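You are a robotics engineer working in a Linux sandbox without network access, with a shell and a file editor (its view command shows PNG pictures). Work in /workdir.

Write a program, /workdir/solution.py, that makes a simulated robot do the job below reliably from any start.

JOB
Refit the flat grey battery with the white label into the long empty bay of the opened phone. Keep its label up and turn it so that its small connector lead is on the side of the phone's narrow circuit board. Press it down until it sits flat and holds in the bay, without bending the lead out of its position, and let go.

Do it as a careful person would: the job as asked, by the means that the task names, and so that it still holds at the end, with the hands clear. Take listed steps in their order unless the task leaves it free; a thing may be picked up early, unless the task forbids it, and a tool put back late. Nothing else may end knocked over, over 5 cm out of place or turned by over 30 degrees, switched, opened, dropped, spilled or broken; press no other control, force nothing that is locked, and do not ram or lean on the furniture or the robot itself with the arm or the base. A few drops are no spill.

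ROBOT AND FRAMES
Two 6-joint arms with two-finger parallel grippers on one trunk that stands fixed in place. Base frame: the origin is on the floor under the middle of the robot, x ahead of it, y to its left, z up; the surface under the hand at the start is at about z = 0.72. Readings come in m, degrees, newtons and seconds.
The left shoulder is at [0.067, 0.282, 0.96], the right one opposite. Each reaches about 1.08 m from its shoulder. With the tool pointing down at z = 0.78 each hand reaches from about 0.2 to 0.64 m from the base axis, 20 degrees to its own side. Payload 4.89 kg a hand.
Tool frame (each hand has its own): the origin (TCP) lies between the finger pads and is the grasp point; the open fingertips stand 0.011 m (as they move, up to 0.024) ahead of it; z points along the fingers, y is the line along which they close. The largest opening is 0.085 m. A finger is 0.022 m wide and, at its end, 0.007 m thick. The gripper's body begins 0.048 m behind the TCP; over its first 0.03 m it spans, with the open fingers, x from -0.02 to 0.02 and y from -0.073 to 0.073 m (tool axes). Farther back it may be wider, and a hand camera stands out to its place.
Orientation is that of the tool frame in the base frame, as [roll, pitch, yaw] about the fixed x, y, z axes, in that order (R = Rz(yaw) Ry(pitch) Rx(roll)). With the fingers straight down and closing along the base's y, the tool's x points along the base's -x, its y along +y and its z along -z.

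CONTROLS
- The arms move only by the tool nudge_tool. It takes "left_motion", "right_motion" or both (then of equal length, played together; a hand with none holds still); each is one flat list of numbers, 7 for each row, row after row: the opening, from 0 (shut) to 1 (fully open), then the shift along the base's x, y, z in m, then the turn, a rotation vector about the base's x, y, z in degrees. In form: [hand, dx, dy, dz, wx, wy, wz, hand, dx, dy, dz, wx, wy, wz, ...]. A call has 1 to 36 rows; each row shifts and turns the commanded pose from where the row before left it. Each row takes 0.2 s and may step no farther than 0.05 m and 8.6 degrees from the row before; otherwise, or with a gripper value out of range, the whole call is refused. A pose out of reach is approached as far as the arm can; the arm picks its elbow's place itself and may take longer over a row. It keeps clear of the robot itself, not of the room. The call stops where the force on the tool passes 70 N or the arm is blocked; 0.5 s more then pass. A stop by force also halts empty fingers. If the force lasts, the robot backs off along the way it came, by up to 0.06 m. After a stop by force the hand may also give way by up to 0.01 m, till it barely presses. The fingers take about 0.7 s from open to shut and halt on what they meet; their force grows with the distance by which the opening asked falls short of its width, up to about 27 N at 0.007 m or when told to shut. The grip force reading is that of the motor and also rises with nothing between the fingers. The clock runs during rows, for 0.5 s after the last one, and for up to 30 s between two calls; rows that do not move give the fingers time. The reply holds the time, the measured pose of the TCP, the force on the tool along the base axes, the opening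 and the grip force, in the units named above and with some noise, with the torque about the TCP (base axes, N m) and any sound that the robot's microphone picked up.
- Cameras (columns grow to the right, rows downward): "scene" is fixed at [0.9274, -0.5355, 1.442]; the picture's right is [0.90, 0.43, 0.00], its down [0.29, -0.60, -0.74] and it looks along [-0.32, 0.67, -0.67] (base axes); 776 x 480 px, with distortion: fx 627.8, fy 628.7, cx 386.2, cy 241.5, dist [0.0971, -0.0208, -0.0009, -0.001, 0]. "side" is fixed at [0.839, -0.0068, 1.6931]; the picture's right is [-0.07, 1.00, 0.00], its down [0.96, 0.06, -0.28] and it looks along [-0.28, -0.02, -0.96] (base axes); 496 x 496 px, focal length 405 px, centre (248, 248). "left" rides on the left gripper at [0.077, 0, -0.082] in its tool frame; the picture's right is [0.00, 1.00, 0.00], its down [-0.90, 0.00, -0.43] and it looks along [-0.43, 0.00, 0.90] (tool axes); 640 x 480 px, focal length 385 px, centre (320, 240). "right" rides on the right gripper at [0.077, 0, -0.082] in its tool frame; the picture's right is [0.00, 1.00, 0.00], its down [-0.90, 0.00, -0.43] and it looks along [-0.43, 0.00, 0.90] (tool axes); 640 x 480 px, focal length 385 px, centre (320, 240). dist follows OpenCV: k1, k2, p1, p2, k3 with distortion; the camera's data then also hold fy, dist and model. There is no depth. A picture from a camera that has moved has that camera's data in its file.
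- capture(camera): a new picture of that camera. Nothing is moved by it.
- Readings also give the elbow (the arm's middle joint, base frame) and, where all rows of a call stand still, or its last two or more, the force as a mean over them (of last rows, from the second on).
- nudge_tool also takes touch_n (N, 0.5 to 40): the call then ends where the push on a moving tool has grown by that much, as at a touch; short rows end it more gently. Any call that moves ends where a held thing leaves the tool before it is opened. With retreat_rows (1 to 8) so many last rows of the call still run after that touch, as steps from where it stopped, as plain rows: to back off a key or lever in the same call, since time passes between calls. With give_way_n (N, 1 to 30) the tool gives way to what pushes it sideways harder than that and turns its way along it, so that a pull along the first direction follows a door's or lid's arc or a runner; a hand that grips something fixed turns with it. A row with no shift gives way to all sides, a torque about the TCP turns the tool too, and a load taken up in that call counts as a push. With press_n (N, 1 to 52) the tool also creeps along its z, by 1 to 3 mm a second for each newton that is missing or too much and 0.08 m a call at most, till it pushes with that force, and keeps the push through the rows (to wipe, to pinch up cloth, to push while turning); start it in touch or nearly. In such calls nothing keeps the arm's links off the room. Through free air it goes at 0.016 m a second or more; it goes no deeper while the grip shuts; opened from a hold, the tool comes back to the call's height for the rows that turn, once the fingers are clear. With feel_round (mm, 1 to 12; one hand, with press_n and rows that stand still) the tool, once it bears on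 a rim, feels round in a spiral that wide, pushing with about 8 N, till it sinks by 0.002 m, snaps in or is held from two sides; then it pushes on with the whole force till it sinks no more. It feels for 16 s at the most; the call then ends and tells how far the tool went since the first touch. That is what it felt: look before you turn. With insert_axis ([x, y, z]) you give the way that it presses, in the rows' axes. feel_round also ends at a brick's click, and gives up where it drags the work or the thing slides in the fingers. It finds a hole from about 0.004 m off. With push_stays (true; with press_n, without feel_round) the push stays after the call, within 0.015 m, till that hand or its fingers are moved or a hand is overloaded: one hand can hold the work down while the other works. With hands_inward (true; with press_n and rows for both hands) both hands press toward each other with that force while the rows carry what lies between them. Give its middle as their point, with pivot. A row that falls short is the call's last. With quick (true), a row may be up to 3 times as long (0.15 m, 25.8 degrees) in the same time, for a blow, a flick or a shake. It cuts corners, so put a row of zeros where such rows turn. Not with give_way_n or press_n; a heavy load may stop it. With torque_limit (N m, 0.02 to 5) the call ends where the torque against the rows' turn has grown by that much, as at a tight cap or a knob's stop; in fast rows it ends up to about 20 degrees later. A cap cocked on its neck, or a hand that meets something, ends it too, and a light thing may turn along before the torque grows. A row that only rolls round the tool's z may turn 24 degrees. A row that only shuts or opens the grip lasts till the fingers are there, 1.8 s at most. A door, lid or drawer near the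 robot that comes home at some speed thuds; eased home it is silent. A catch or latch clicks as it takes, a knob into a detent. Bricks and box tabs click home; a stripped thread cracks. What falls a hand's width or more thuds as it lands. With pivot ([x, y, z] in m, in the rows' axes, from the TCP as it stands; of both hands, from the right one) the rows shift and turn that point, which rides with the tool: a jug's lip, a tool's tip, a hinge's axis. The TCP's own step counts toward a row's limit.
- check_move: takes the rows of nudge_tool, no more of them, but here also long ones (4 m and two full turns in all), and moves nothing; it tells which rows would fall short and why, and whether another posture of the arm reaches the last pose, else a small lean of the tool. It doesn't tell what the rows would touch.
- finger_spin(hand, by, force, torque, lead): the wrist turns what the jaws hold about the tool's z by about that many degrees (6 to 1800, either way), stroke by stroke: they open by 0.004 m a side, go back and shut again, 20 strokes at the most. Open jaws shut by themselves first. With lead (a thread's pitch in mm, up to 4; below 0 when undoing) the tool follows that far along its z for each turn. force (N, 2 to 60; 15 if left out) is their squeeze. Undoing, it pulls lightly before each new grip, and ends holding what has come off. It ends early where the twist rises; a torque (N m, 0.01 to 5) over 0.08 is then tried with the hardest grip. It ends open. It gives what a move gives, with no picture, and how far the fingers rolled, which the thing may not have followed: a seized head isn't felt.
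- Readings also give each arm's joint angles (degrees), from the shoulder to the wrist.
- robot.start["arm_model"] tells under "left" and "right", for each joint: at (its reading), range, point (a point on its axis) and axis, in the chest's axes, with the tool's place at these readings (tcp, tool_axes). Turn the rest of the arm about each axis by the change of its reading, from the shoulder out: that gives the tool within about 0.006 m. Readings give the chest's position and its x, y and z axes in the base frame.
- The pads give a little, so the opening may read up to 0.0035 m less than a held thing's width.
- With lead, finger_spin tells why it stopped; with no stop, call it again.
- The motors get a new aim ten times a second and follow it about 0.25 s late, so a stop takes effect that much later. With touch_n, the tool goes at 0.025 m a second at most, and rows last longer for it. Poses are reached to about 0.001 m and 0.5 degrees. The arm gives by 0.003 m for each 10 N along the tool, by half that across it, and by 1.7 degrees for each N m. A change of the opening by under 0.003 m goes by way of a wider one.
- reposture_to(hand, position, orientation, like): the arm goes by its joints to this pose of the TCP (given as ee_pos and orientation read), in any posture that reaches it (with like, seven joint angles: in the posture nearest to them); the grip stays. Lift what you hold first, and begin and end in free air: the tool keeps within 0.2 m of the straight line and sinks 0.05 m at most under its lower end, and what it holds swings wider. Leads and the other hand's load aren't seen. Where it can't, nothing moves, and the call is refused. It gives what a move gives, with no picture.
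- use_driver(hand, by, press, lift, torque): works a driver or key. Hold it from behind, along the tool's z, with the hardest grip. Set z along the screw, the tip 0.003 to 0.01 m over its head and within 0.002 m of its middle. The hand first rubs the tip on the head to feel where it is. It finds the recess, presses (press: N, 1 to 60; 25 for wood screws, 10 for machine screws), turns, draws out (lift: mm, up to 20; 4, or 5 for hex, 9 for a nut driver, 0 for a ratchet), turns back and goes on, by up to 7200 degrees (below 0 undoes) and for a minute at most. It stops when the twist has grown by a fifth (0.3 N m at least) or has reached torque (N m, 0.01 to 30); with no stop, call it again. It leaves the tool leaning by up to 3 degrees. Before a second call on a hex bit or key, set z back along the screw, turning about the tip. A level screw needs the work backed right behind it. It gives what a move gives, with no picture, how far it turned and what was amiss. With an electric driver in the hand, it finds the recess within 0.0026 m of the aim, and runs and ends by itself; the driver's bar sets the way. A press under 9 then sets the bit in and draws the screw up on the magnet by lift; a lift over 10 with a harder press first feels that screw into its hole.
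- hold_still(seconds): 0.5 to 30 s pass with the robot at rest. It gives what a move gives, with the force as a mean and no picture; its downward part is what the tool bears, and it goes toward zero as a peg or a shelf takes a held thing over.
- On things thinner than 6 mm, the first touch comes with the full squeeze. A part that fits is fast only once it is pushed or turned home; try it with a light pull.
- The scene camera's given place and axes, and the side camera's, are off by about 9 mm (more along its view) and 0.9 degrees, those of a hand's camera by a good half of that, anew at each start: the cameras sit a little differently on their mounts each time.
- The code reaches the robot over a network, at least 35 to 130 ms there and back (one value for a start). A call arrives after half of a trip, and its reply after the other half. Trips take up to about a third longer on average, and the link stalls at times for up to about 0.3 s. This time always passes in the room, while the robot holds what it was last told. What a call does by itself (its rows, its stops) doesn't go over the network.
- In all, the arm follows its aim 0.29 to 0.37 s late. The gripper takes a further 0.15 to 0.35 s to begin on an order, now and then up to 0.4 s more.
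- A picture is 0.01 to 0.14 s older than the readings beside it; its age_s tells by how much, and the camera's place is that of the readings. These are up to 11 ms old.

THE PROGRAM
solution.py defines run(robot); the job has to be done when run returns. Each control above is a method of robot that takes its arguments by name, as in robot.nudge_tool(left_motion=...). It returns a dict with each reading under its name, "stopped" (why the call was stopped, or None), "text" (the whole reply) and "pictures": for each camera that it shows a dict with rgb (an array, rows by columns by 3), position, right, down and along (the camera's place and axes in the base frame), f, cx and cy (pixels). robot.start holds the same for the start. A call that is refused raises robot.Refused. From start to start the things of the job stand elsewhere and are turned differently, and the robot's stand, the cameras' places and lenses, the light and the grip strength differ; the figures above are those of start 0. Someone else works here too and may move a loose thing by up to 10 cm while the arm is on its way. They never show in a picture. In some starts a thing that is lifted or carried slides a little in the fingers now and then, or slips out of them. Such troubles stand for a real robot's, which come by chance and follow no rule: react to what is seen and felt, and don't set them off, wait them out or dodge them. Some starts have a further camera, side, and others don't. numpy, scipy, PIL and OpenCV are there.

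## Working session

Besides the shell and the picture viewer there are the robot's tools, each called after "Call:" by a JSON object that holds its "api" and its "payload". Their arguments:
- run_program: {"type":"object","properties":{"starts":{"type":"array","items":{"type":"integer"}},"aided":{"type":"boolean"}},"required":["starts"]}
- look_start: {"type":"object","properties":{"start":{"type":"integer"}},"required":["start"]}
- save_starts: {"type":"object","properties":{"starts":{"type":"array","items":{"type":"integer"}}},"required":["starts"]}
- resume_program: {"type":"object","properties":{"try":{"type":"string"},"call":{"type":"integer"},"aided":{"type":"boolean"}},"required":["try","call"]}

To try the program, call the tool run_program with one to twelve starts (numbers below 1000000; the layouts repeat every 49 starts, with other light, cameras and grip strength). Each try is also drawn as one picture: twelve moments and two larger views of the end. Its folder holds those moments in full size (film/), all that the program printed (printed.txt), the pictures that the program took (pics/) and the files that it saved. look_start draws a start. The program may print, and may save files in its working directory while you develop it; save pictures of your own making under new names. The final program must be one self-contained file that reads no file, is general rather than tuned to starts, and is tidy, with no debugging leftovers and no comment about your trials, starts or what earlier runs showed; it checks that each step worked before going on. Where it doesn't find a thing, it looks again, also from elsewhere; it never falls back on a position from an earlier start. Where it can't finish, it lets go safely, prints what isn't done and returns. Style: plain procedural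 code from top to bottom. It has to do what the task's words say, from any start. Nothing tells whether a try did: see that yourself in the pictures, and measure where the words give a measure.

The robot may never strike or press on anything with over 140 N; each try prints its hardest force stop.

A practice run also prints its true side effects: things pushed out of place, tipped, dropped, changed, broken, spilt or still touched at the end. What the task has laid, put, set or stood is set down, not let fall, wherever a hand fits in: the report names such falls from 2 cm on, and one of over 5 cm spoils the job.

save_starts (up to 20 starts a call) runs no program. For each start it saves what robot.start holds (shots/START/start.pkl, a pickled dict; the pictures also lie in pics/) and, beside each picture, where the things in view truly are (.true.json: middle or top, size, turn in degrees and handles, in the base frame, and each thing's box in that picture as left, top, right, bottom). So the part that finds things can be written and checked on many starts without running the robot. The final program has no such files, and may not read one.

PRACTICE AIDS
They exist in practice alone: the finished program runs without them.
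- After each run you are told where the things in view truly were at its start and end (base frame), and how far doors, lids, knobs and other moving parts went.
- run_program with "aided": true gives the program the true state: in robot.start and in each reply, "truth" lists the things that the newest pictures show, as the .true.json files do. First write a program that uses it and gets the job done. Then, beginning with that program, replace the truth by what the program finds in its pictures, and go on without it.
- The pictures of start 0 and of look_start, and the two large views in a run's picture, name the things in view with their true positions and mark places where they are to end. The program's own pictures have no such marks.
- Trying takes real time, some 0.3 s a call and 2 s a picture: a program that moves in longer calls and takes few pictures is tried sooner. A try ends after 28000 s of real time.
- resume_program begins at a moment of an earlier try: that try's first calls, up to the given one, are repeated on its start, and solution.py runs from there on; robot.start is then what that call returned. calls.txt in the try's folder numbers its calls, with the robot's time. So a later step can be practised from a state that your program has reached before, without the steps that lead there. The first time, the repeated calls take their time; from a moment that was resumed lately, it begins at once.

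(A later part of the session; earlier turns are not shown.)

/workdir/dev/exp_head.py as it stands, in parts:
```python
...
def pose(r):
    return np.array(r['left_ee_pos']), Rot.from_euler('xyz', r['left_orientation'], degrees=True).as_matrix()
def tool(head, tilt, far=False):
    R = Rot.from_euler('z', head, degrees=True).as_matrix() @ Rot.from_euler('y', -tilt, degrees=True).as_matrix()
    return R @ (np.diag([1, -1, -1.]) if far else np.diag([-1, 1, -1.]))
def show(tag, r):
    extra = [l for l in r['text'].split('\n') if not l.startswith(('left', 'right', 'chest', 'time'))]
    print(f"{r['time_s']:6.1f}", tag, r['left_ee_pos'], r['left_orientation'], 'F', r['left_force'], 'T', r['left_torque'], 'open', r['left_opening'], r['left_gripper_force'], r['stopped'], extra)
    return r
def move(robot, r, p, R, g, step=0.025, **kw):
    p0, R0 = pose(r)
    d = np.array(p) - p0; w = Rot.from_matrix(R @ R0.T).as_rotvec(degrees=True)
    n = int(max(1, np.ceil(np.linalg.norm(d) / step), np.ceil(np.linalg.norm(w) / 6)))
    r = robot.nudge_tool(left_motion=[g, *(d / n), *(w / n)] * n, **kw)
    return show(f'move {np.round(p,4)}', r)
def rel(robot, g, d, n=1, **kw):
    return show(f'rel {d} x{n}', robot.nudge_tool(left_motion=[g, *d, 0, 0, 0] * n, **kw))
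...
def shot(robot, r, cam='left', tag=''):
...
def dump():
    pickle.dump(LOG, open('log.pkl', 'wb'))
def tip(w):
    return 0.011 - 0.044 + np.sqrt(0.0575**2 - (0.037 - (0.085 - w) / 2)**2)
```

```bash
cd /workdir; ls; ls dev runs; cat dev/exp_head.py; cat solution.py | tail -80
```

```text
dev
pics
runs
shots
solution.py
start0
dev:
ba.py
cal005.npy
exp_head.py
kin.py
m1.png
m2.png
mont.py
pr.sh
reach.py
showlog.py
tab.py
tab2.py

runs:
004_start7
005_start7
006_start7
007_start0
008_start38
008_start39
008_start4
import numpy as np, pickle, json
from scipy.spatial.transform import Rotation as Rot
np.set_printoptions(suppress=True, linewidth=200)
def pose(r):
    return np.array(r['left_ee_pos']), Rot.from_euler('xyz', r['left_orientation'], degrees=True).as_matrix()
def tool(head, tilt, far=False):
    R = Rot.from_euler('z', head, degrees=True).as_matrix() @ Rot.from_euler('y', -tilt, degrees=True).as_matrix()
    return R @ (np.diag([1, -1, -1.]) if far else np.diag([-1, 1, -1.]))
def show(tag, r):
    extra = [l for l in r['text'].split('\n') if not l.startswith(('left', 'right', 'chest', 'time'))]
    print(f"{r['time_s']:6.1f}", tag, r['left_ee_pos'], r['left_orientation'], 'F', r['left_force'], 'T', r['left_torque'], 'open', r['left_opening'], r['left_gripper_force'], r['stopped'], extra)
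    return r
def move(robot, r, p, R, g, step=0.025, **kw):
    p0, R0 = pose(r)
    d = np.array(p) - p0; w = Rot.from_matrix(R @ R0.T).as_rotvec(degrees=True)
    n = int(max(1, np.ceil(np.linalg.norm(d) / step), np.ceil(np.linalg.norm(w) / 6)))
    r = robot.nudge_tool(left_motion=[g, *(d / n), *(w / n)] * n, **kw)
    return show(f'move {np.round(p,4)}', r)
def rel(robot, g, d, n=1, **kw):
    return show(f'rel {d} x{n}', robot.nudge_tool(left_motion=[g, *d, 0, 0, 0] * n, **kw))
LOG = []
def shot(robot, r, cam='left', tag=''):
    c = robot.capture(camera=cam)
    c = dict(c); c['r'] = {k: v for k, v in r.items() if k not in ('pictures', 'truth')}; c['tag'] = tag
    LOG.append(c)
    T = {t['name']: t for t in c.get('truth', [])}
    print('   shot', len(LOG) - 1, tag, [(n, T[n]['centre'], T[n].get('yaw'), T[n].get('tilt'), T[n].get('now'), T[n].get('foot_top_z')) for n in ('phone battery', 'opened phone', 'phone battery lead') if n in T])
    if cam == 'left':
        p, R = pose(r); q = c['pictures']['left']
        print('      cam in tool', np.round(R.T @ (q['position'] - p) * 1000, 1), np.round(R.T @ q['along'], 4), q['age_s'])
    return T
def dump():
    pickle.dump(LOG, open('log.pkl', 'wb'))
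def tip(w):
    return 0.011 - 0.044 + np.sqrt(0.0575**2 - (0.037 - (0.085 - w) / 2)**2)
import numpy as np, pickle, json
from scipy.spatial.transform import Rotation as Rot
np.set_printoptions(suppress=True, linewidth=200)
def pose(r):
    return np.array(r['left_ee_pos']), Rot.from_euler('xyz', r['left_orientation'], degrees=True).as_matrix()
def tool(head, tilt, far=False):
    R = Rot.from_euler('z', head, degrees=True).as_matrix() @ Rot.from_euler('y', -tilt, degrees=True).as_matrix()
    return R @ (np.diag([1, -1, -1.]) if far else np.diag([-1, 1, -1.]))
def show(tag, r):
    extra = [l for l in r['text'].split('\n') if not l.startswith(('left', 'right', 'chest', 'time'))]
    print(f"{r['time_s']:6.1f}", tag, r['left_ee_pos'], r['left_orientation'], 'F', r['left_force'], 'T', r['left_torque'], 'open', r['left_opening'], r['left_gripper_force'], r['stopped'], extra)
    return r
def move(robot, r, p, R, g, step=0.025, **kw):
    p0, R0 = pose(r)
    d = np.array(p) - p0; w = Rot.from_matrix(R @ R0.T).as_rotvec(degrees=True)
    n = int(max(1, np.ceil(np.linalg.norm(d) / step), np.ceil(np.linalg.norm(w) / 6)))
    r = robot.nudge_tool(left_motion=[g, *(d / n), *(w / n)] * n, **kw)
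    return show(f'move {np.round(p,4)}', r)
def rel(robot, g, d, n=1, **kw):
    return show(f'rel {d} x{n}', robot.nudge_tool(left_motion=[g, *d, 0, 0, 0] * n, **kw))
LOG = []
def shot(robot, r, cam='left', tag=''):
    c = robot.capture(camera=cam)
    c = dict(c); c['r'] = {k: v for k, v in r.items() if k not in ('pictures', 'truth')}; c['tag'] = tag
    LOG.append(c)
    T = {t['name']: t for t in c.get('truth', [])}
    print('   shot', len(LOG) - 1, tag, [(n, T[n]['centre'], T[n].get('yaw'), T[n].get('tilt'), T[n].get('now'), T[n].get('foot_top_z')) for n in ('phone battery', 'opened phone', 'phone battery lead') if n in T])
    if cam == 'left':
        p, R = pose(r); q = c['pictures']['left']
        print('      cam in tool', np.round(R.T @ (q['position'] - p) * 1000, 1), np.round(R.T @ q['along'], 4), q['age_s'])
    return T
def dump():
    pickle.dump(LOG, open('log.pkl', 'wb'))
def tip(w):
    return 0.011 - 0.044 + np.sqrt(0.0575**2 - (0.037 - (0.085 - w) / 2)**2)
def hold(robot): return show('hold', robot.hold_still(seconds=0.5))
def run(robot):
    r = robot.start
    p, R = pose(r)
    r = move(robot, r, [p[0], p[1], 0.97], R, 1)
    r = move(robot, r, [0.62, 0.02, 0.97], tool(0, 0), 1)
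    r = move(robot, r, [0.66, 0.02, 0.92], tool(0, 10), 1); r = hold(robot); T = shot(robot, r)
    r = move(robot, r, [0.74, 0.02, 0.86], tool(0, 0), 1); r = hold(robot); T = shot(robot, r)
    b = np.array(T['phone battery']['centre']); ph = np.array(T['opened phone']['centre']); yaw = (T['opened phone']['yaw'] + 90) % 180 - 90
    R = tool(yaw, 22)
    r = move(robot, r, [ph[0] - 0.03, ph[1], 0.82], R, 1); r = hold(robot); T = shot(robot, r)
    r = move(robot, r, [ph[0] - 0.01, ph[1], 0.79], R, 1); r = hold(robot); T = shot(robot, r)
    r = move(robot, r, [b[0], b[1], 0.82], tool(-60, 0), 1); r = hold(robot); T = shot(robot, r)
    r = move(robot, r, [b[0], b[1], 0.82], tool(60, 0), 1); r = hold(robot); T = shot(robot, r)
    r = move(robot, r, [b[0], b[1], 0.79], tool(0, 0), 1); r = hold(robot); T = shot(robot, r)
    print(T.get('battery cover'))
    g = 0.0
    r = move(robot, r, [b[0], b[1], 0.724 + tip(0.0) + 0.006], tool(0, 0), g)
    r = rel(robot, g, [0, 0, -0.001], 14, touch_n=2.5)
    r = rel(robot, g, [-0.01, 0, 0], 12, press_n=4); shot(robot, r)
    r = rel(robot, g, [0, 0, 0.02], 3); r = rel(robot, 1, [0, 0, 0]); T = shot(robot, r)
    print(T.get('battery cover'))
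    dump()
```

```bash
cd /workdir; cat dev/ba.py; cat dev/showlog.py; cat dev/pr.sh; cat dev/mont.py; cat dev/kin.py; ls runs/008_start39
```

```text
import pickle,numpy as np,cv2,itertools
from scipy.spatial.transform import Rotation as Rot
from scipy.optimize import least_squares
def cam(p,c):
    A=np.array([p['right'],p['down'],p['along']]).T
    u,_,v=np.linalg.svd(A); A=u@v
    return p['position']+A@c[:3], A@Rot.from_rotvec(c[3:6]).as_matrix()
def hit(p,c,uv,z):
    o,A=cam(p,c); d=np.c_[(uv[:,0]-p['cx'])/p['f'],(uv[:,1]-p['cy'])/p['f'],np.ones(len(uv))]@A.T
    return o+d*((z-o[2])/d[:,2])[:,None]
def proj(p,c,X):
    o,A=cam(p,c); q=(X-o)@A
    return q[...,:2]/q[...,2:]*p['f']+[p['cx'],p['cy']]
def ortho(p,c,x0,x1,y0,y1,z,s):
    X,Y=np.meshgrid(np.arange(x0,x1,s),np.arange(y1,y0,-s))
    uv=proj(p,c,np.dstack([X,Y,np.full_like(X,z)])).astype(np.float32)
    return cv2.remap(p['rgb'],uv[...,0],uv[...,1],cv2.INTER_CUBIC)
if __name__=='__main__':
    L=pickle.load(open('../runs/005_start7/log.pkl','rb'))
    P=[l['pictures']['left'] for l in L if 'left' in l['pictures']]
    c=np.zeros(7); c[6]=0.72
    for it in range(3):
        s=0.0004; box=(0.70,1.0,-0.12,0.16)
        O=[cv2.cvtColor(ortho(p,c,*box,c[6],s),cv2.COLOR_RGB2GRAY) for p in P]
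        sift=cv2.SIFT_create(contrastThreshold=0.015,enable_precise_upscale=True)
        K=[sift.detectAndCompute(o,None) for o in O]
        M=[]
        for i,j in itertools.combinations(range(len(P)),2):
            m=cv2.BFMatcher().knnMatch(K[i][1],K[j][1],k=2)
            m=[a for a,b in m if a.distance<0.7*b.distance]
            if len(m)<8: continue
            a=np.array([K[i][0][x.queryIdx].pt for x in m]); b=np.array([K[j][0][x.trainIdx].pt for x in m])
            ok=np.linalg.norm(a-b,axis=1)*s<(0.03 if it==0 else 0.004)
            w=lambda a:np.c_[box[0]+a[:,0]*s,box[3]-a[:,1]*s,np.full(len(a),c[6])]
            A,B=w(a[ok]),w(b[ok])
            keep=(A[:,0]>0.81)&(A[:,0]<0.97)&((A[:,1]>0.062)|(A[:,1]<-0.03))&(A[:,1]>-0.06)&(A[:,1]<0.105)
            if keep.sum()>3: M.append((i,j,proj(P[i],c,A[keep]),proj(P[j],c,B[keep])))
        def f(c):
            return np.concatenate([(hit(P[i],c,a,c[6])-hit(P[j],c,b,c[6]))[:,:2].ravel()*1000 for i,j,a,b in M])
        r=least_squares(f,c,loss='soft_l1',f_scale=0.2,x_scale=0.01); c=r.x
        print(len(M),len(r.fun),np.round(c[:3]*1000,2),np.round(np.degrees(c[3:6]),3),c[6],np.median(abs(r.fun)))
        J=r.jac; print(np.sqrt(np.diag(np.linalg.inv(J.T@J)))*0.2*1000)
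    np.save('cal005.npy',c)
    for i,j,a,b in M: print(i,j,len(a),np.round(np.median((hit(P[i],c,a,c[6])-hit(P[j],c,b,c[6]))[:,:2],0)*1000,2))
import sys,pickle,cv2
from mont import *
run=sys.argv[1]; idx=[int(a) for a in sys.argv[4:]]
L=pickle.load(open(f'../runs/{run}/log.pkl','rb'))
ims=[cv2.cvtColor(list(L[i]['pictures'].values())[0]['rgb'],cv2.COLOR_RGB2BGR) for i in idx]
mont(ims,'m1.png',int(sys.argv[2]),float(sys.argv[3]),idx)
grep -v "cam in tool" /workdir/runs/$1/printed.txt | sed -e "s/'phone battery lead'/L/; s/'phone battery'/B/; s/'opened phone'/P/; s/, None//g; s/None \[\]//; s/the force on the tool changed by as much.*/touch/; s/(P, [^)]*), //; s/ T \[[^]]*\]//" | cut -c1-220
import cv2,sys,numpy as np
def mont(files,out,cols,scale=1.0,labels=None):
    ims=[cv2.imread(f) if isinstance(f,str) else f for f in files]
    ims=[cv2.resize(i,None,fx=scale,fy=scale,interpolation=cv2.INTER_AREA if scale<1 else cv2.INTER_CUBIC) for i in ims]
    h=max(i.shape[0] for i in ims); w=max(i.shape[1] for i in ims)
    rows=(len(ims)+cols-1)//cols
    M=np.zeros((rows*h,cols*w,3),np.uint8)
    for k,i in enumerate(ims):
        r,c=divmod(k,cols); M[r*h:r*h+i.shape[0],c*w:c*w+i.shape[1]]=i
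        if labels: cv2.putText(M,str(labels[k]),(c*w+4,r*h+18),0,0.6,(0,255,255),2)
    cv2.imwrite(out,M)
import numpy as np, pickle
from scipy.spatial.transform import Rotation as Rot
from scipy.optimize import least_squares
S=pickle.load(open('/workdir/shots/0/start.pkl','rb'))
CH=np.array([0,0,0.96])
def fk(q,side='left',pts=False):
    m=S['arm_model'][side]
    R=np.eye(3); t=np.zeros(3); P=[]
    for a,a0,p,ax in zip(q,m['at'],m['point'],m['axis']):
        p=np.array(p); ax=np.array(ax)
        P.append(R@p+t+CH)
        if not ax.any(): continue
        r=Rot.from_rotvec(ax/np.linalg.norm(ax)*np.radians(a-a0)).as_matrix()
        t=t+R@(p-r@p); R=R@r
    T=R@np.array(m['tcp'])+t+CH; A=R@np.array(m['tool_axes']).T
    return (T,A,P) if pts else (T,A)
def ik(p,R,q0,side='left',lim=True):
    m=S['arm_model'][side]; idx=[0,1,3,4,5,6]
    rg=np.array(m['range'])[idx]
    if not lim: rg[5]=[-400,400]
    def f(x):
        q=np.zeros(7); q[idx]=x
        T,A=fk(q,side)
        return np.r_[T-p,0.3*Rot.from_matrix(A@R.T).as_rotvec()]
    s=least_squares(f,np.clip(np.array(q0)[idx],rg[:,0]+.1,rg[:,1]-.1),bounds=(rg[:,0],rg[:,1]))
    q=np.zeros(7); q[idx]=s.x
    return q,np.linalg.norm(s.fun)
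def tool(head,tilt,far=False):
    # fingers lean toward heading by tilt; camera behind unless far
    R=Rot.from_euler('z',head,degrees=True).as_matrix()@Rot.from_euler('y',-tilt,degrees=True).as_matrix()
    return R@(np.diag([1,-1,-1.]) if far else np.diag([-1,1,-1.]))
calls.txt
film
film.png
log.pkl
pics
printed.txt
solution.py
```

```bash
cd /workdir/dev; python showlog.py 008_start39 3 0.9 0 1 2 3 4 5 6 7 8; cp m1.png m2.png;  python showlog.py 008_start38 3 0.9 0 1 2 3 4 5 6 7 8; sh pr.sh 008_start38
```

```text
   1.6 move [0.5248 0.2976 0.97  ] [0.5245, 0.2972, 0.9707] [180.0, 0.0, -180.0] F [-0.9, 1.0, 0.3] open 0.0852 0.1 
   4.8 move [0.62 0.02 0.97] [0.6206, 0.0186, 0.9676] [179.9, -0.1, -180.0] F [0.0, -0.9, 0.5] open 0.0852 0.1 
   6.2 move [0.66 0.02 0.92] [0.6594, 0.0204, 0.9216] [-179.7, 10.0, 180.0] F [0.6, 1.2, 0.4] open 0.0852 0.0 
   7.3 hold [0.6593, 0.0204, 0.9216] [-179.7, 10.0, 180.0] F [-0.7, 1.0, 0.4] open 0.0852 0.2 
   shot 0  [(L, [0.786, 0.097, 0.723], -0.0)]
   9.2 move [0.74 0.02 0.86] [0.7395, 0.0213, 0.8593] [179.9, 0.1, 179.9] F [0.3, 0.3, 0.2] open 0.0852 0.1 
  10.3 hold [0.74, 0.0217, 0.8594] [179.9, 0.2, 179.9] F [-0.4, 0.2, 0.0] open 0.0852 0.0 
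   shot 1  [(B, [0.82, 0.07, 0.722], -90.0, 0, [0.72, 0.724]), (L, [0.786, 0.097, 0.723], -0.0)]
  12.7 move [0.915 0.039 0.82 ] [0.9153, 0.0402, 0.8217] [-180.0, 21.7, -172.8] F [-0.2, 0.2, 0.2] open 0.0852 0.1 
  13.8 hold [0.9152, 0.0402, 0.8214] [-180.0, 21.7, -172.8] F [0.5, -0.4, 0.0] open 0.0852 0.0 
   shot 2  [(B, [0.82, 0.07, 0.722], -90.0, 0, [0.72, 0.724]), (P, [0.945, 0.039, 0.723], -173.0, 0, [0.72, 0.727])]
  15.1 move [0.935 0.039 0.79 ] [0.9351, 0.038, 0.7894] [179.8, 22.3, -172.9] F [-0.3, 0.4, 0.2] open 0.0852 0.0 
  16.2 hold [0.935, 0.038, 0.7896] [179.8, 22.4, -172.9] F [-0.3, 0.8, -0.3] open 0.0852 0.0 
   shot 3  [(B, [0.82, 0.07, 0.722], -90.0, 0, [0.72, 0.724]), (P, [0.945, 0.039, 0.723], -173.0, 0, [0.72, 0.727])]
  19.5 move [0.82 0.07 0.82] [0.8204, 0.0698, 0.8194] [-179.7, 0.1, 119.8] F [0.9, -0.5, -0.2] open 0.0852 0.1 
  20.6 hold [0.8203, 0.0697, 0.819] [-179.6, 0.1, 119.8] F [0.7, 0.1, -0.1] open 0.0852 0.1 
   shot 4  [(B, [0.82, 0.07, 0.722], -90.0, 0, [0.72, 0.724]), (L, [0.786, 0.097, 0.723], -0.0)]
  25.7 move [0.82 0.07 0.82] [0.8201, 0.0698, 0.8197] [-179.9, -0.2, -120.0] F [-0.8, -0.2, 0.9] open 0.0852 0.0 
  26.8 hold [0.8202, 0.0698, 0.8194] [-179.9, -0.2, -120.0] F [-0.2, 1.0, 0.5] open 0.0852 0.1 
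   shot 5  [(B, [0.82, 0.07, 0.722], -90.0, 0, [0.72, 0.724]), (L, [0.786, 0.097, 0.723], -0.0)]
  29.9 move [0.82 0.07 0.79] [0.8202, 0.0706, 0.7891] [179.6, -0.1, 179.8] F [0.8, 0.6, 0.6] open 0.0852 0.0 
  31.0 hold [0.8202, 0.0704, 0.7895] [179.6, -0.1, 179.9] F [0.6, -0.2, 0.0] open 0.0852 0.1 
   shot 6  [(B, [0.82, 0.07, 0.722], -90.0, 0, [0.72, 0.724]), (L, [0.786, 0.097, 0.723], -0.0)]
None
  33.0 move [0.82   0.07   0.7542] [0.8197, 0.0693, 0.7529] [-179.8, -0.2, 179.9] F [0.0, 0.0, -0.7] open 0.0001 26.4 
  35.6 rel [0, 0, -0.001] x14 [0.8208, 0.0691, 0.7474] [-179.8, -0.1, 179.9] F [1.2, 0.8, 0.6] open 0.0001 24.3 stopped in row 10 (left hand): touch
  38.8 rel [-0.01, 0, 0] x12 [0.701, 0.0697, 0.7474] [-179.7, 0.0, 179.9] F [1.9, 0.5, 4.1] open 0.0001 23.6 
   shot 7  [(B, [0.702, 0.07, 0.722], -90.0, 0, [0.72, 0.724]), (L, [0.668, 0.097, 0.723], -0.0)]
  40.2 rel [0, 0, 0.02] x3 [0.698, 0.0693, 0.8062] [-179.8, -0.1, 179.9] F [-0.3, -1.1, -0.6] open 0.0001 26.4 
  42.2 rel [0, 0, 0] x1 [0.6987, 0.0699, 0.8063] [-179.8, -0.2, 179.9] F [-0.5, 0.2, -0.5] open 0.0849 0.2 
   shot 8  [(B, [0.701, 0.07, 0.722], -90.0, 0, [0.72, 0.724]), (L, [0.668, 0.097, 0.723], -0.0)]
None
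```

View /workdir/dev/m2.png

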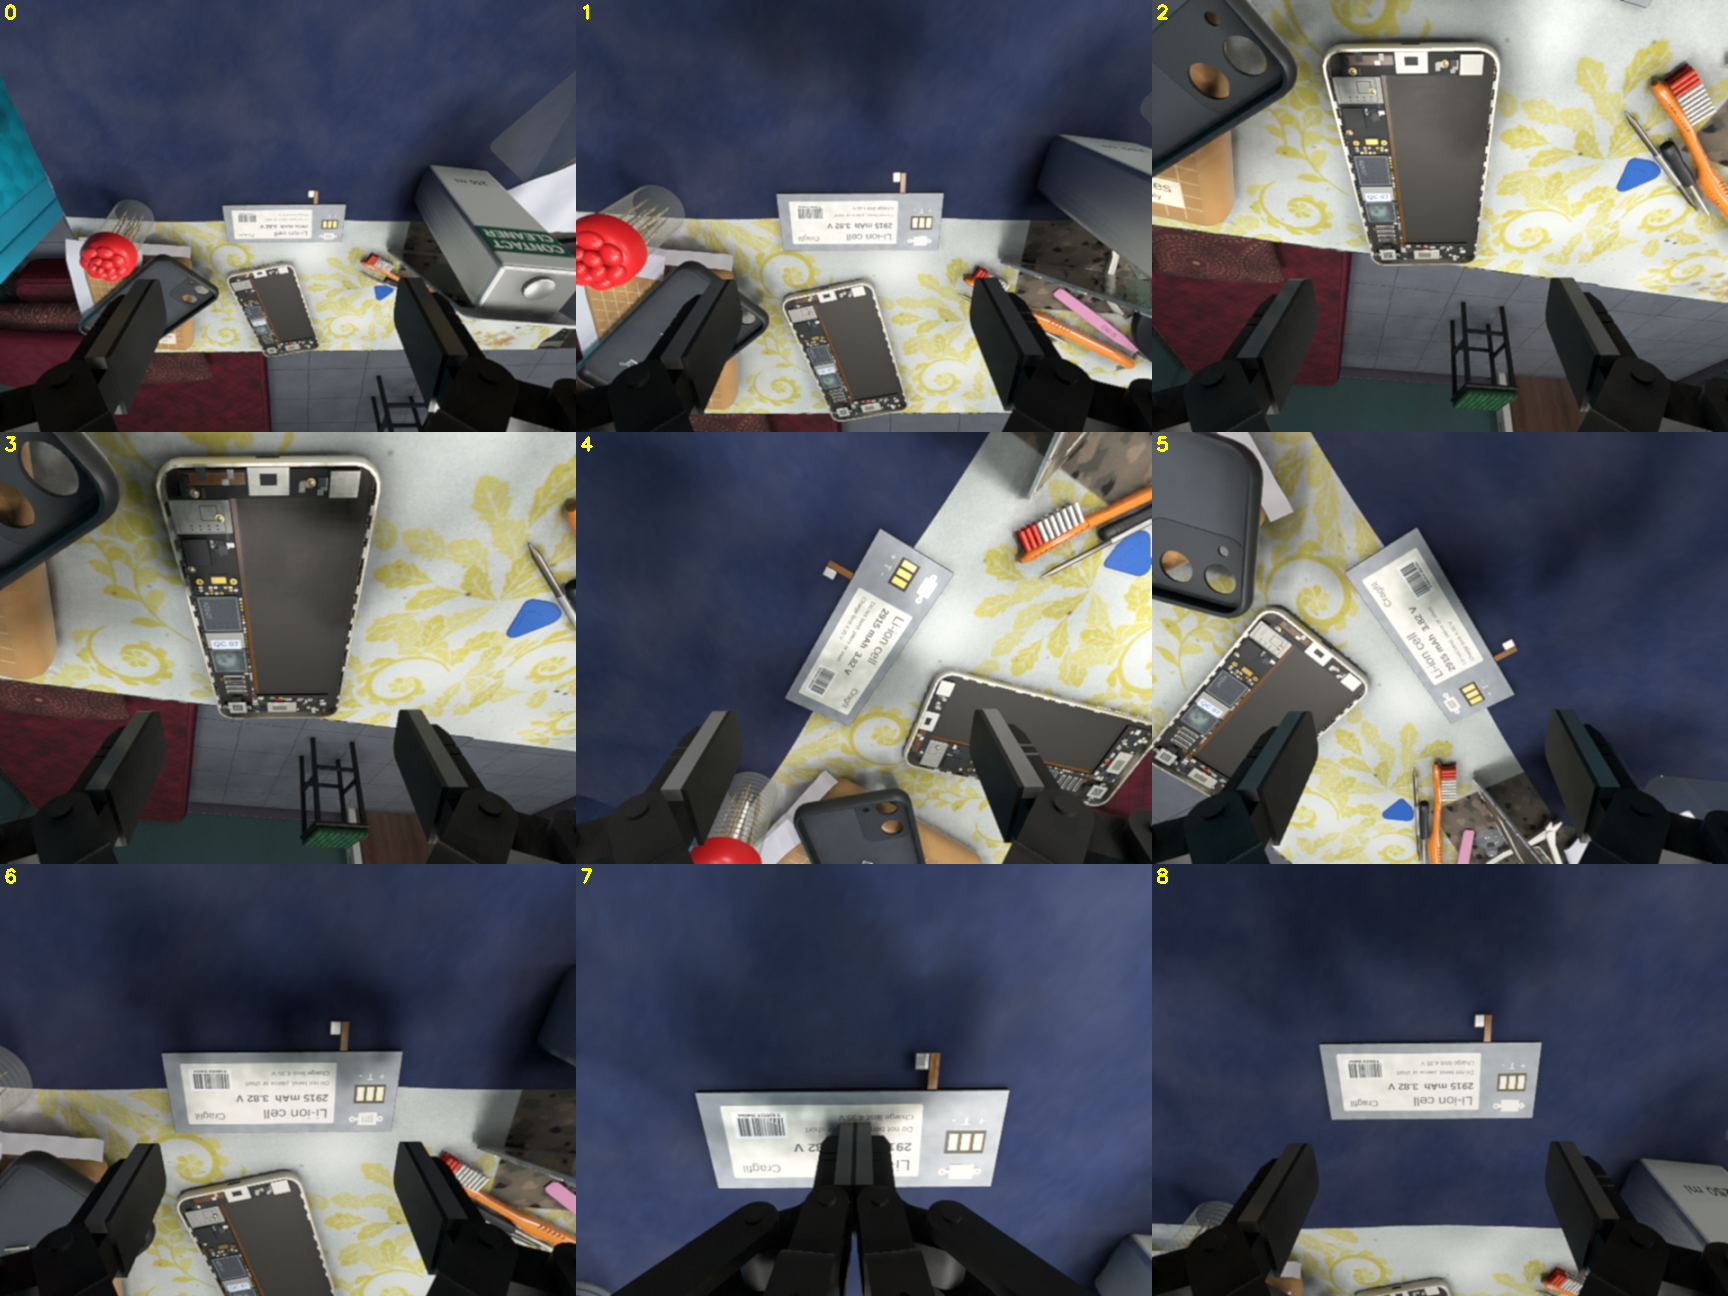

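View /workdir/dev/m1.png

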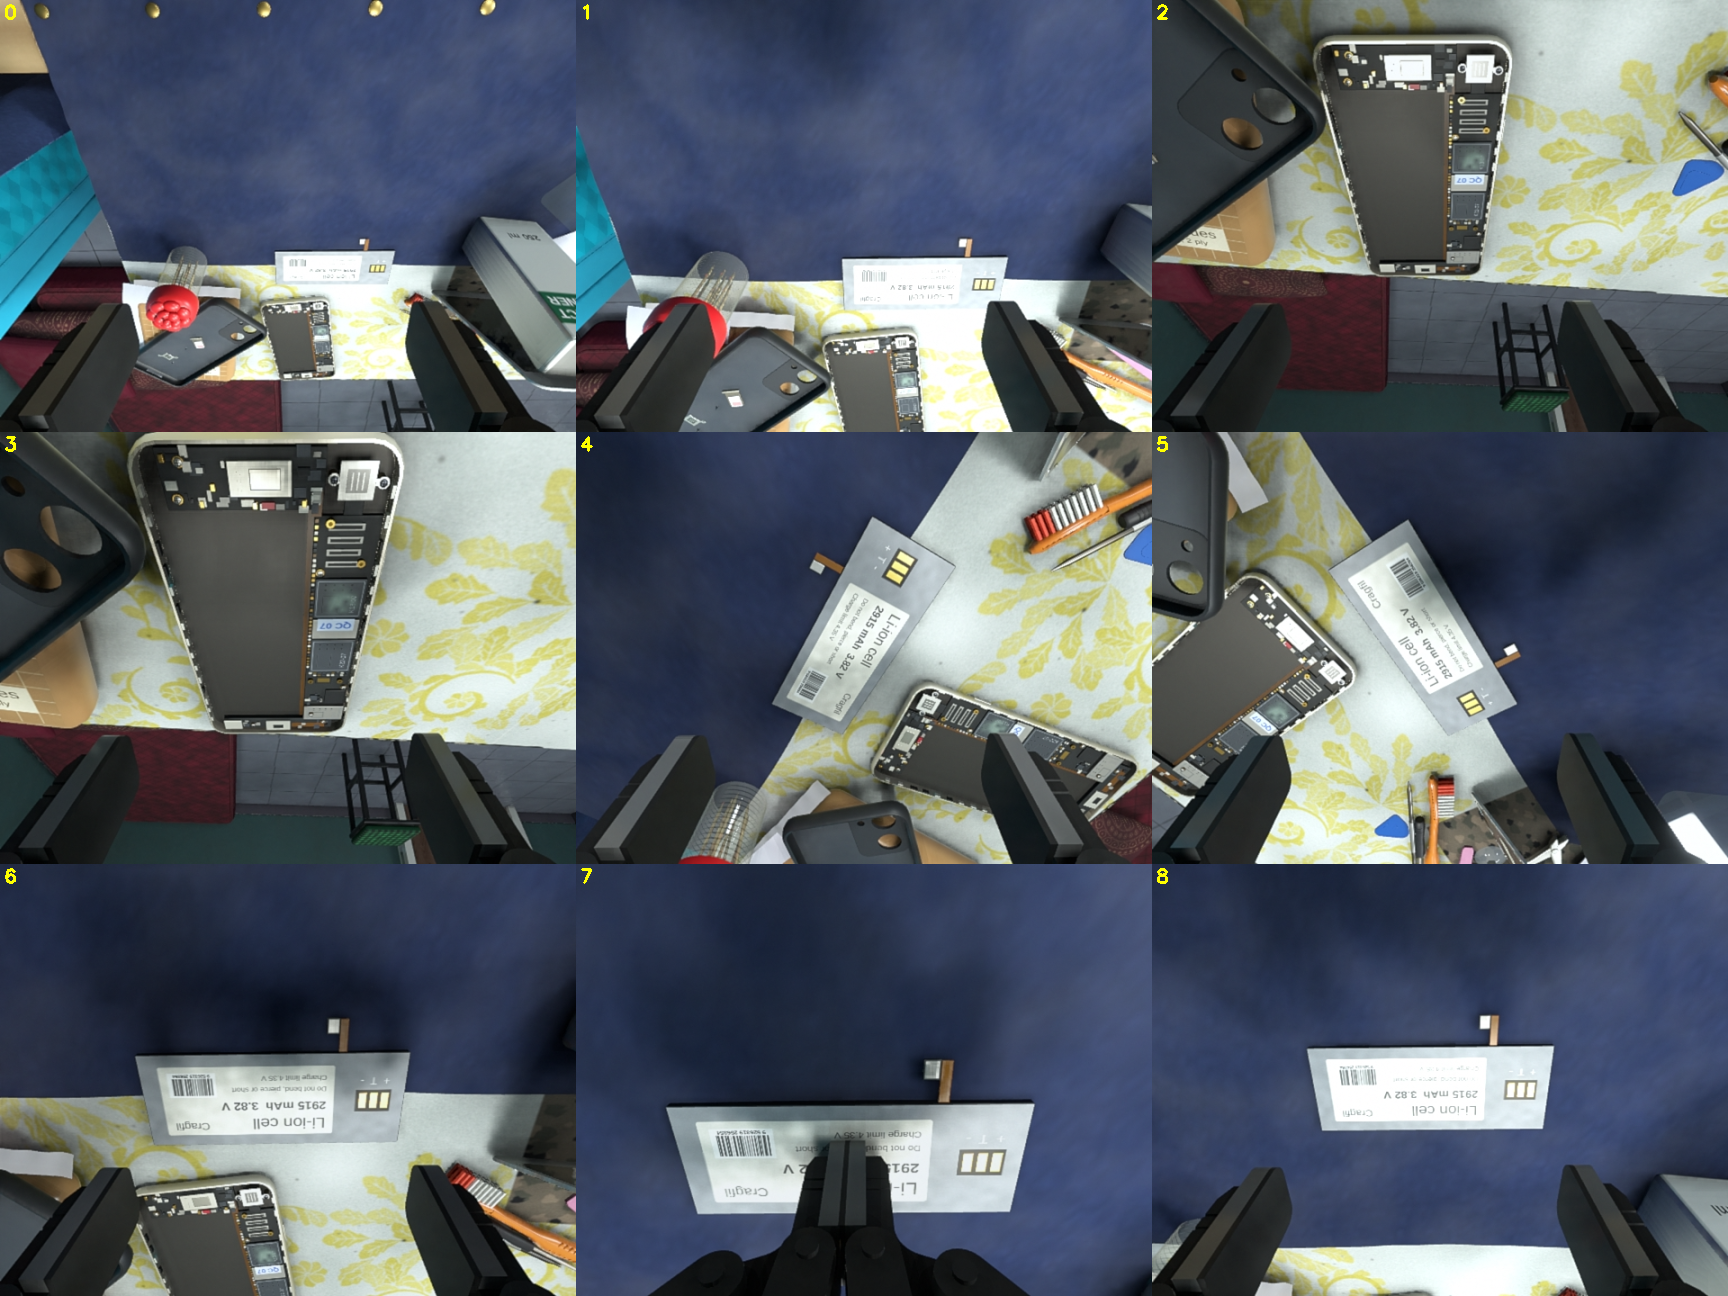

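```bash
cd /workdir; cat dev/exp_head.py - > solution.py <<'EOF'
def hold(robot): return show('hold', robot.hold_still(seconds=0.5))
def Rz(a): return Rot.from_euler('z', a, degrees=True).as_matrix()
def run(robot):
    r = robot.start
    p, R = pose(r)
    r = move(robot, r, [p[0], p[1], 0.97], R, 1)
    r = move(robot, r, [0.62, 0.02, 0.97], tool(0, 0), 1)
    r = move(robot, r, [0.76, 0.02, 0.86], tool(0, 5), 1); r = hold(robot); T = shot(robot, r)
    b = np.array(T['phone battery']['centre']); ph = np.array(T['opened phone']['centre']); pyaw = T['opened phone']['yaw']
    head = (pyaw + 90) % 180 - 90
    flip = abs(pyaw) > 90
    seat = ph + Rz(pyaw) @ [-0.0046, 0.012, 0]
    g = 0.0
    r = move(robot, r, [b[0], b[1], 0.724 + tip(0.0) + 0.006], tool(0, 0), g)
    r = rel(robot, g, [0, 0, -0.001], 14, touch_n=2.5)
    r = rel(robot, g, [-0.01, 0, 0], 13, press_n=4)
    r = rel(robot, g, [0, 0, 0.02], 3); r = rel(robot, 1, [0, 0, 0]); T = shot(robot, r)
    b = np.array(T['phone battery']['centre']); byaw = T['phone battery']['yaw']
    gh = (byaw + (180 if flip else 0) + 180) % 360 - 180
    tilt = 22
    w = 0.056; g = w / 0.085
    Rg = tool(gh, tilt)
    low = Rg @ [0.011, 0, tip(w)]
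    r = move(robot, r, np.r_[b[:2], 0.76] - low, Rg, g); r = hold(robot); T = shot(robot, r)
    r = move(robot, r, np.r_[b[:2], 0.727] - low, Rg, g)
    r = rel(robot, g, [0, 0, -0.001], 14, touch_n=2.5)
    r = rel(robot, g, [0, 0, 0.0035]); r = hold(robot)
    g = 0.040 / 0.085
    r = rel(robot, g, [0, 0, 0]); T = shot(robot, r)
    r = rel(robot, g, [0, 0, 0.005], 3); T = shot(robot, r)
    p, R = pose(r)
    off = R.T @ (np.array(T['phone battery']['centre']) - p)
    R2 = Rz(pyaw - T['phone battery']['yaw']) @ R
    zb = T['phone battery']['centre'][2]
    r = move(robot, r, np.r_[b[:2], zb] - R2 @ off, R2, g); T = shot(robot, r)
    r = move(robot, r, np.r_[seat[0] - 0.1, seat[1], zb] - R2 @ off, R2, g); r = hold(robot); T = shot(robot, r)
    r = move(robot, r, np.r_[seat[:2], zb] - R2 @ off, R2, g); r = hold(robot); T = shot(robot, r)
    print('seat', seat, pyaw)
    r = move(robot, r, np.r_[seat[:2], 0.731] - R2 @ off, R2, g); r = hold(robot); T = shot(robot, r)
    r = rel(robot, g, [0, 0, -0.001], 10, touch_n=2.0); T = shot(robot, r)
    g = 0.052 / 0.085
    r = rel(robot, g, [0, 0, 0]); T = shot(robot, r)
    r = rel(robot, g, [0, 0, 0.01], 3); r = hold(robot); T = shot(robot, r)
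    print(T['phone battery'], T['opened phone'], T.get('phone battery lead'))
    dump()
EOF
```

```text
(no output)
```

Call:
{"api": "run_program", "payload": {"starts": [7], "aided": true}}

```text
start 7: the program crashed; ended at 51 s after 40 calls; force stops 0; side effects: none; picture: runs/009_start7/film.png
truly, at the start (base frame, m): opened phone middle [0.894, 0.017, 0.723], turned 0.0 degrees; alcohol bottle cap middle [0.4, -0.1, 0.822], turned 90.0 degrees; navy curtain middle [0.624, -0.382, 1.033], its own corners [[0.604, -0.549, 0.153], [0.633, -0.208, 0.154], [0.637, -0.205, 1.91], [0.619, -0.55, 1.91]], 2% lying open; sealed cleaner tin middle [0.729, 0.173, 0.788], turned 83.0 degrees; alcohol bottle middle [0.4, -0.1, 0.766], turned 90.0 degrees; glass screen guard middle [0.652, 0.271, 0.72], turned 142.0 degrees; teal precision screwdriver middle [0.5, 0.106, 0.728], turned 90.0 degrees; plastic spudger middle [0.5, 0.3, 0.723], turned 90.0 degrees; parts case handle middle [0.415, 0.05, 0.806], turned to -0.0 degrees (shut 0.0, open 178.0); phone display middle [0.777, 0.167, 0.792], turned 173.0 degrees; parts case latch middle [0.442, 0.05, 0.756], turned to 0.0 degrees (shut 0.0, open 80.0); parts case lid middle [0.4, 0.05, 0.792], turned to -0.0 degrees (shut 0.0, open 100.0); driver swivel cap middle [0.5, 0.037, 0.726], turned to 0.0 degrees (shut 0.0, open 360.0); lamp lower arm middle [0.839, 0.308, 0.942], turned to -0.0 degrees (shut -15.0, open 35.0); white wiping rag middle [0.743, 0.313, 0.724], its own corners [[0.743, 0.214, 0.721], [0.679, 0.306, 0.721], [0.746, 0.407, 0.721], [0.681, 0.321, 0.723]], 58% lying open; aluminium parts case middle [0.4, 0.05, 0.745], turned 90.0 degrees
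truly, at the end (base frame, m): opened phone middle [0.893, 0.025, 0.723], turned -1.0 degrees; board screw middle [0.857, -0.009, 0.723], turned -1.0 degrees; board screw middle [0.834, 0.007, 0.725], turned -1.0 degrees; antenna plate middle [0.96, 0.027, 0.725], turned -1.0 degrees; board screw middle [0.822, 0.04, 0.724], turned -1.0 degrees; camera bracket middle [0.96, -0.002, 0.725], turned -1.0 degrees; rear camera module middle [0.957, -0.001, 0.723], turned -1.0 degrees; board screw middle [0.825, 0.0, 0.724], turned -1.0 degrees; opening pick middle [0.872, 0.133, 0.72], turned 78.0 degrees; steel probe middle [0.862, 0.145, 0.722], turned 60.0 degrees; battery cover middle [0.791, 0.099, 0.72], turned -13.0 degrees; black mini screwdriver middle [0.868, 0.166, 0.724], turned 58.0 degrees; sim card middle [0.865, -0.127, 0.747], turned 96.0 degrees; cleaning toothbrush middle [0.863, 0.184, 0.725], turned -120.0 degrees; sim tray middle [0.861, -0.128, 0.746], turned 96.0 degrees; phone case middle [0.866, -0.131, 0.749], turned 132.0 degrees
truly, parts that move: parts case handle turns from 0 (shut) to 178 (open) degrees: -0 at the start, -0 to -0 on the way, -0 at the end; parts case latch turns from 0 (shut) to 80 (open) degrees: 0 at the start, 0 to 0 on the way, 0 at the end; parts case lid turns from 0 (shut) to 100 (open) degrees: -0 at the start, -0 to -0 on the way, -0 at the end; driver swivel cap turns from 0 (shut) to 360 (open) degrees: 0 at the start, 0 to 0 on the way, 0 at the end; lamp lower arm turns from -15 (shut) to 35 (open) degrees: -0 at the start, -0 to -0 on the way, -0 at the end; phone battery lead turns from 0 (shut) to 95 (open) degrees: -0 at the start, -0 to -0 on the way, -0 at the end; tweezer leaf turns from 0 (shut) to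 3 (open) degrees: -0 at the start, -0 to -0 on the way, -0 at the end
.04] open 0.04 0.1 None []
  41.3 hold [0.8917, 0.0295, 0.7609] [180.0, 21.8, 179.5] F [-0.4, -0.4, -0.8] T [0.01, -0.01, -0.01] open 0.04 0.0 None []
   shot 7  [('opened phone', [0.894, 0.017, 0.723], 0.0, 0, None, [0.72, 0.727])]
      cam in tool [ 77.2   0.5 -81.9] [-0.4289 -0.0001  0.9034] 0.024
seat [0.8894 0.029  0.723 ] 0.0
  42.4 move [0.8918 0.0294 0.7557] [0.8922, 0.0292, 0.7553] [-180.0, 21.8, 180.0] F [0.3, 0.9, 0.0] T [-0.01, 0.02, -0.01] open 0.04 0.1 None []
  43.5 hold [0.8922, 0.0292, 0.7555] [-180.0, 21.8, 180.0] F [-0.4, -0.4, -1.0] T [0.04, -0.02, -0.02] open 0.04 0.0 None []
   shot 8  [('opened phone', [0.894, 0.017, 0.723], 0.0, 0, None, [0.72, 0.727])]
      cam in tool [ 76.9   0.5 -82. ] [-0.4291 -0.0001  0.9032] 0.041
  46.5 rel [0, 0, -0.001] x10 [0.8925, 0.0294, 0.7474] [-180.0, 21.8, 180.0] F [0.7, 1.9, 0.8] T [-0.05, -0.01, 0.05] open 0.0398 0.0 stopped in row 10 (left hand): the force on the tool changed by as much as was asked; the commanded pose now lies on the row's line, as far along as the tool got ["stopped in row 10 (left hand): the force on the tool changed by as much as was asked; the commanded pose now lies on the row's line, as far along as the tool got"]
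   shot 9  [('opened phone', [0.894, 0.019, 0.723], 0.0, 0, None, [0.72, 0.727])]
      cam in tool [ 77.3   0.5 -82.4] [-0.4289 -0.0004  0.9034] 0.039
  48.6 rel [0, 0, 0] x1 [0.8922, 0.0293, 0.7483] [-180.0, 21.8, 180.0] F [0.2, 0.7, 1.4] T [-0.01, 0.02, 0.01] open 0.0526 0.0 None []
   shot 10  [('opened phone', [0.893, 0.025, 0.723], 0.0, 0, None, [0.72, 0.727])]
      cam in tool [ 77.3   0.5 -82.1] [-0.4289 -0.0003  0.9034] 0.033
  50.1 rel [0, 0, 0.01] x3 [0.8932, 0.0289, 0.7774] [180.0, 21.7, 180.0] F [0.5, 0.0, -0.3] T [-0.01, -0.01, -0.03] open 0.0526 0.2 None []
  51.2 hold [0.8933, 0.0289, 0.7774] [-180.0, 21.8, -180.0] F [-0.3, 0.0, 0.1] T [0.0, 0.03, -0.02] open 0.0526 0.1 None []
   shot 11  [('opened phone', [0.893, 0.025, 0.723], -1.0, 0, None, [0.72, 0.727])]
      cam in tool [ 77.1   0.6 -82. ] [-0.4288  0.0001  0.9034] 0.042
Traceback (most recent call last):
  File "solution.py", line 79, in run
    print(T['phone battery'], T['opened phone'], T.get('phone battery lead'))
          ~^^^^^^^^^^^^^^^^^
KeyError: 'phone battery'
```

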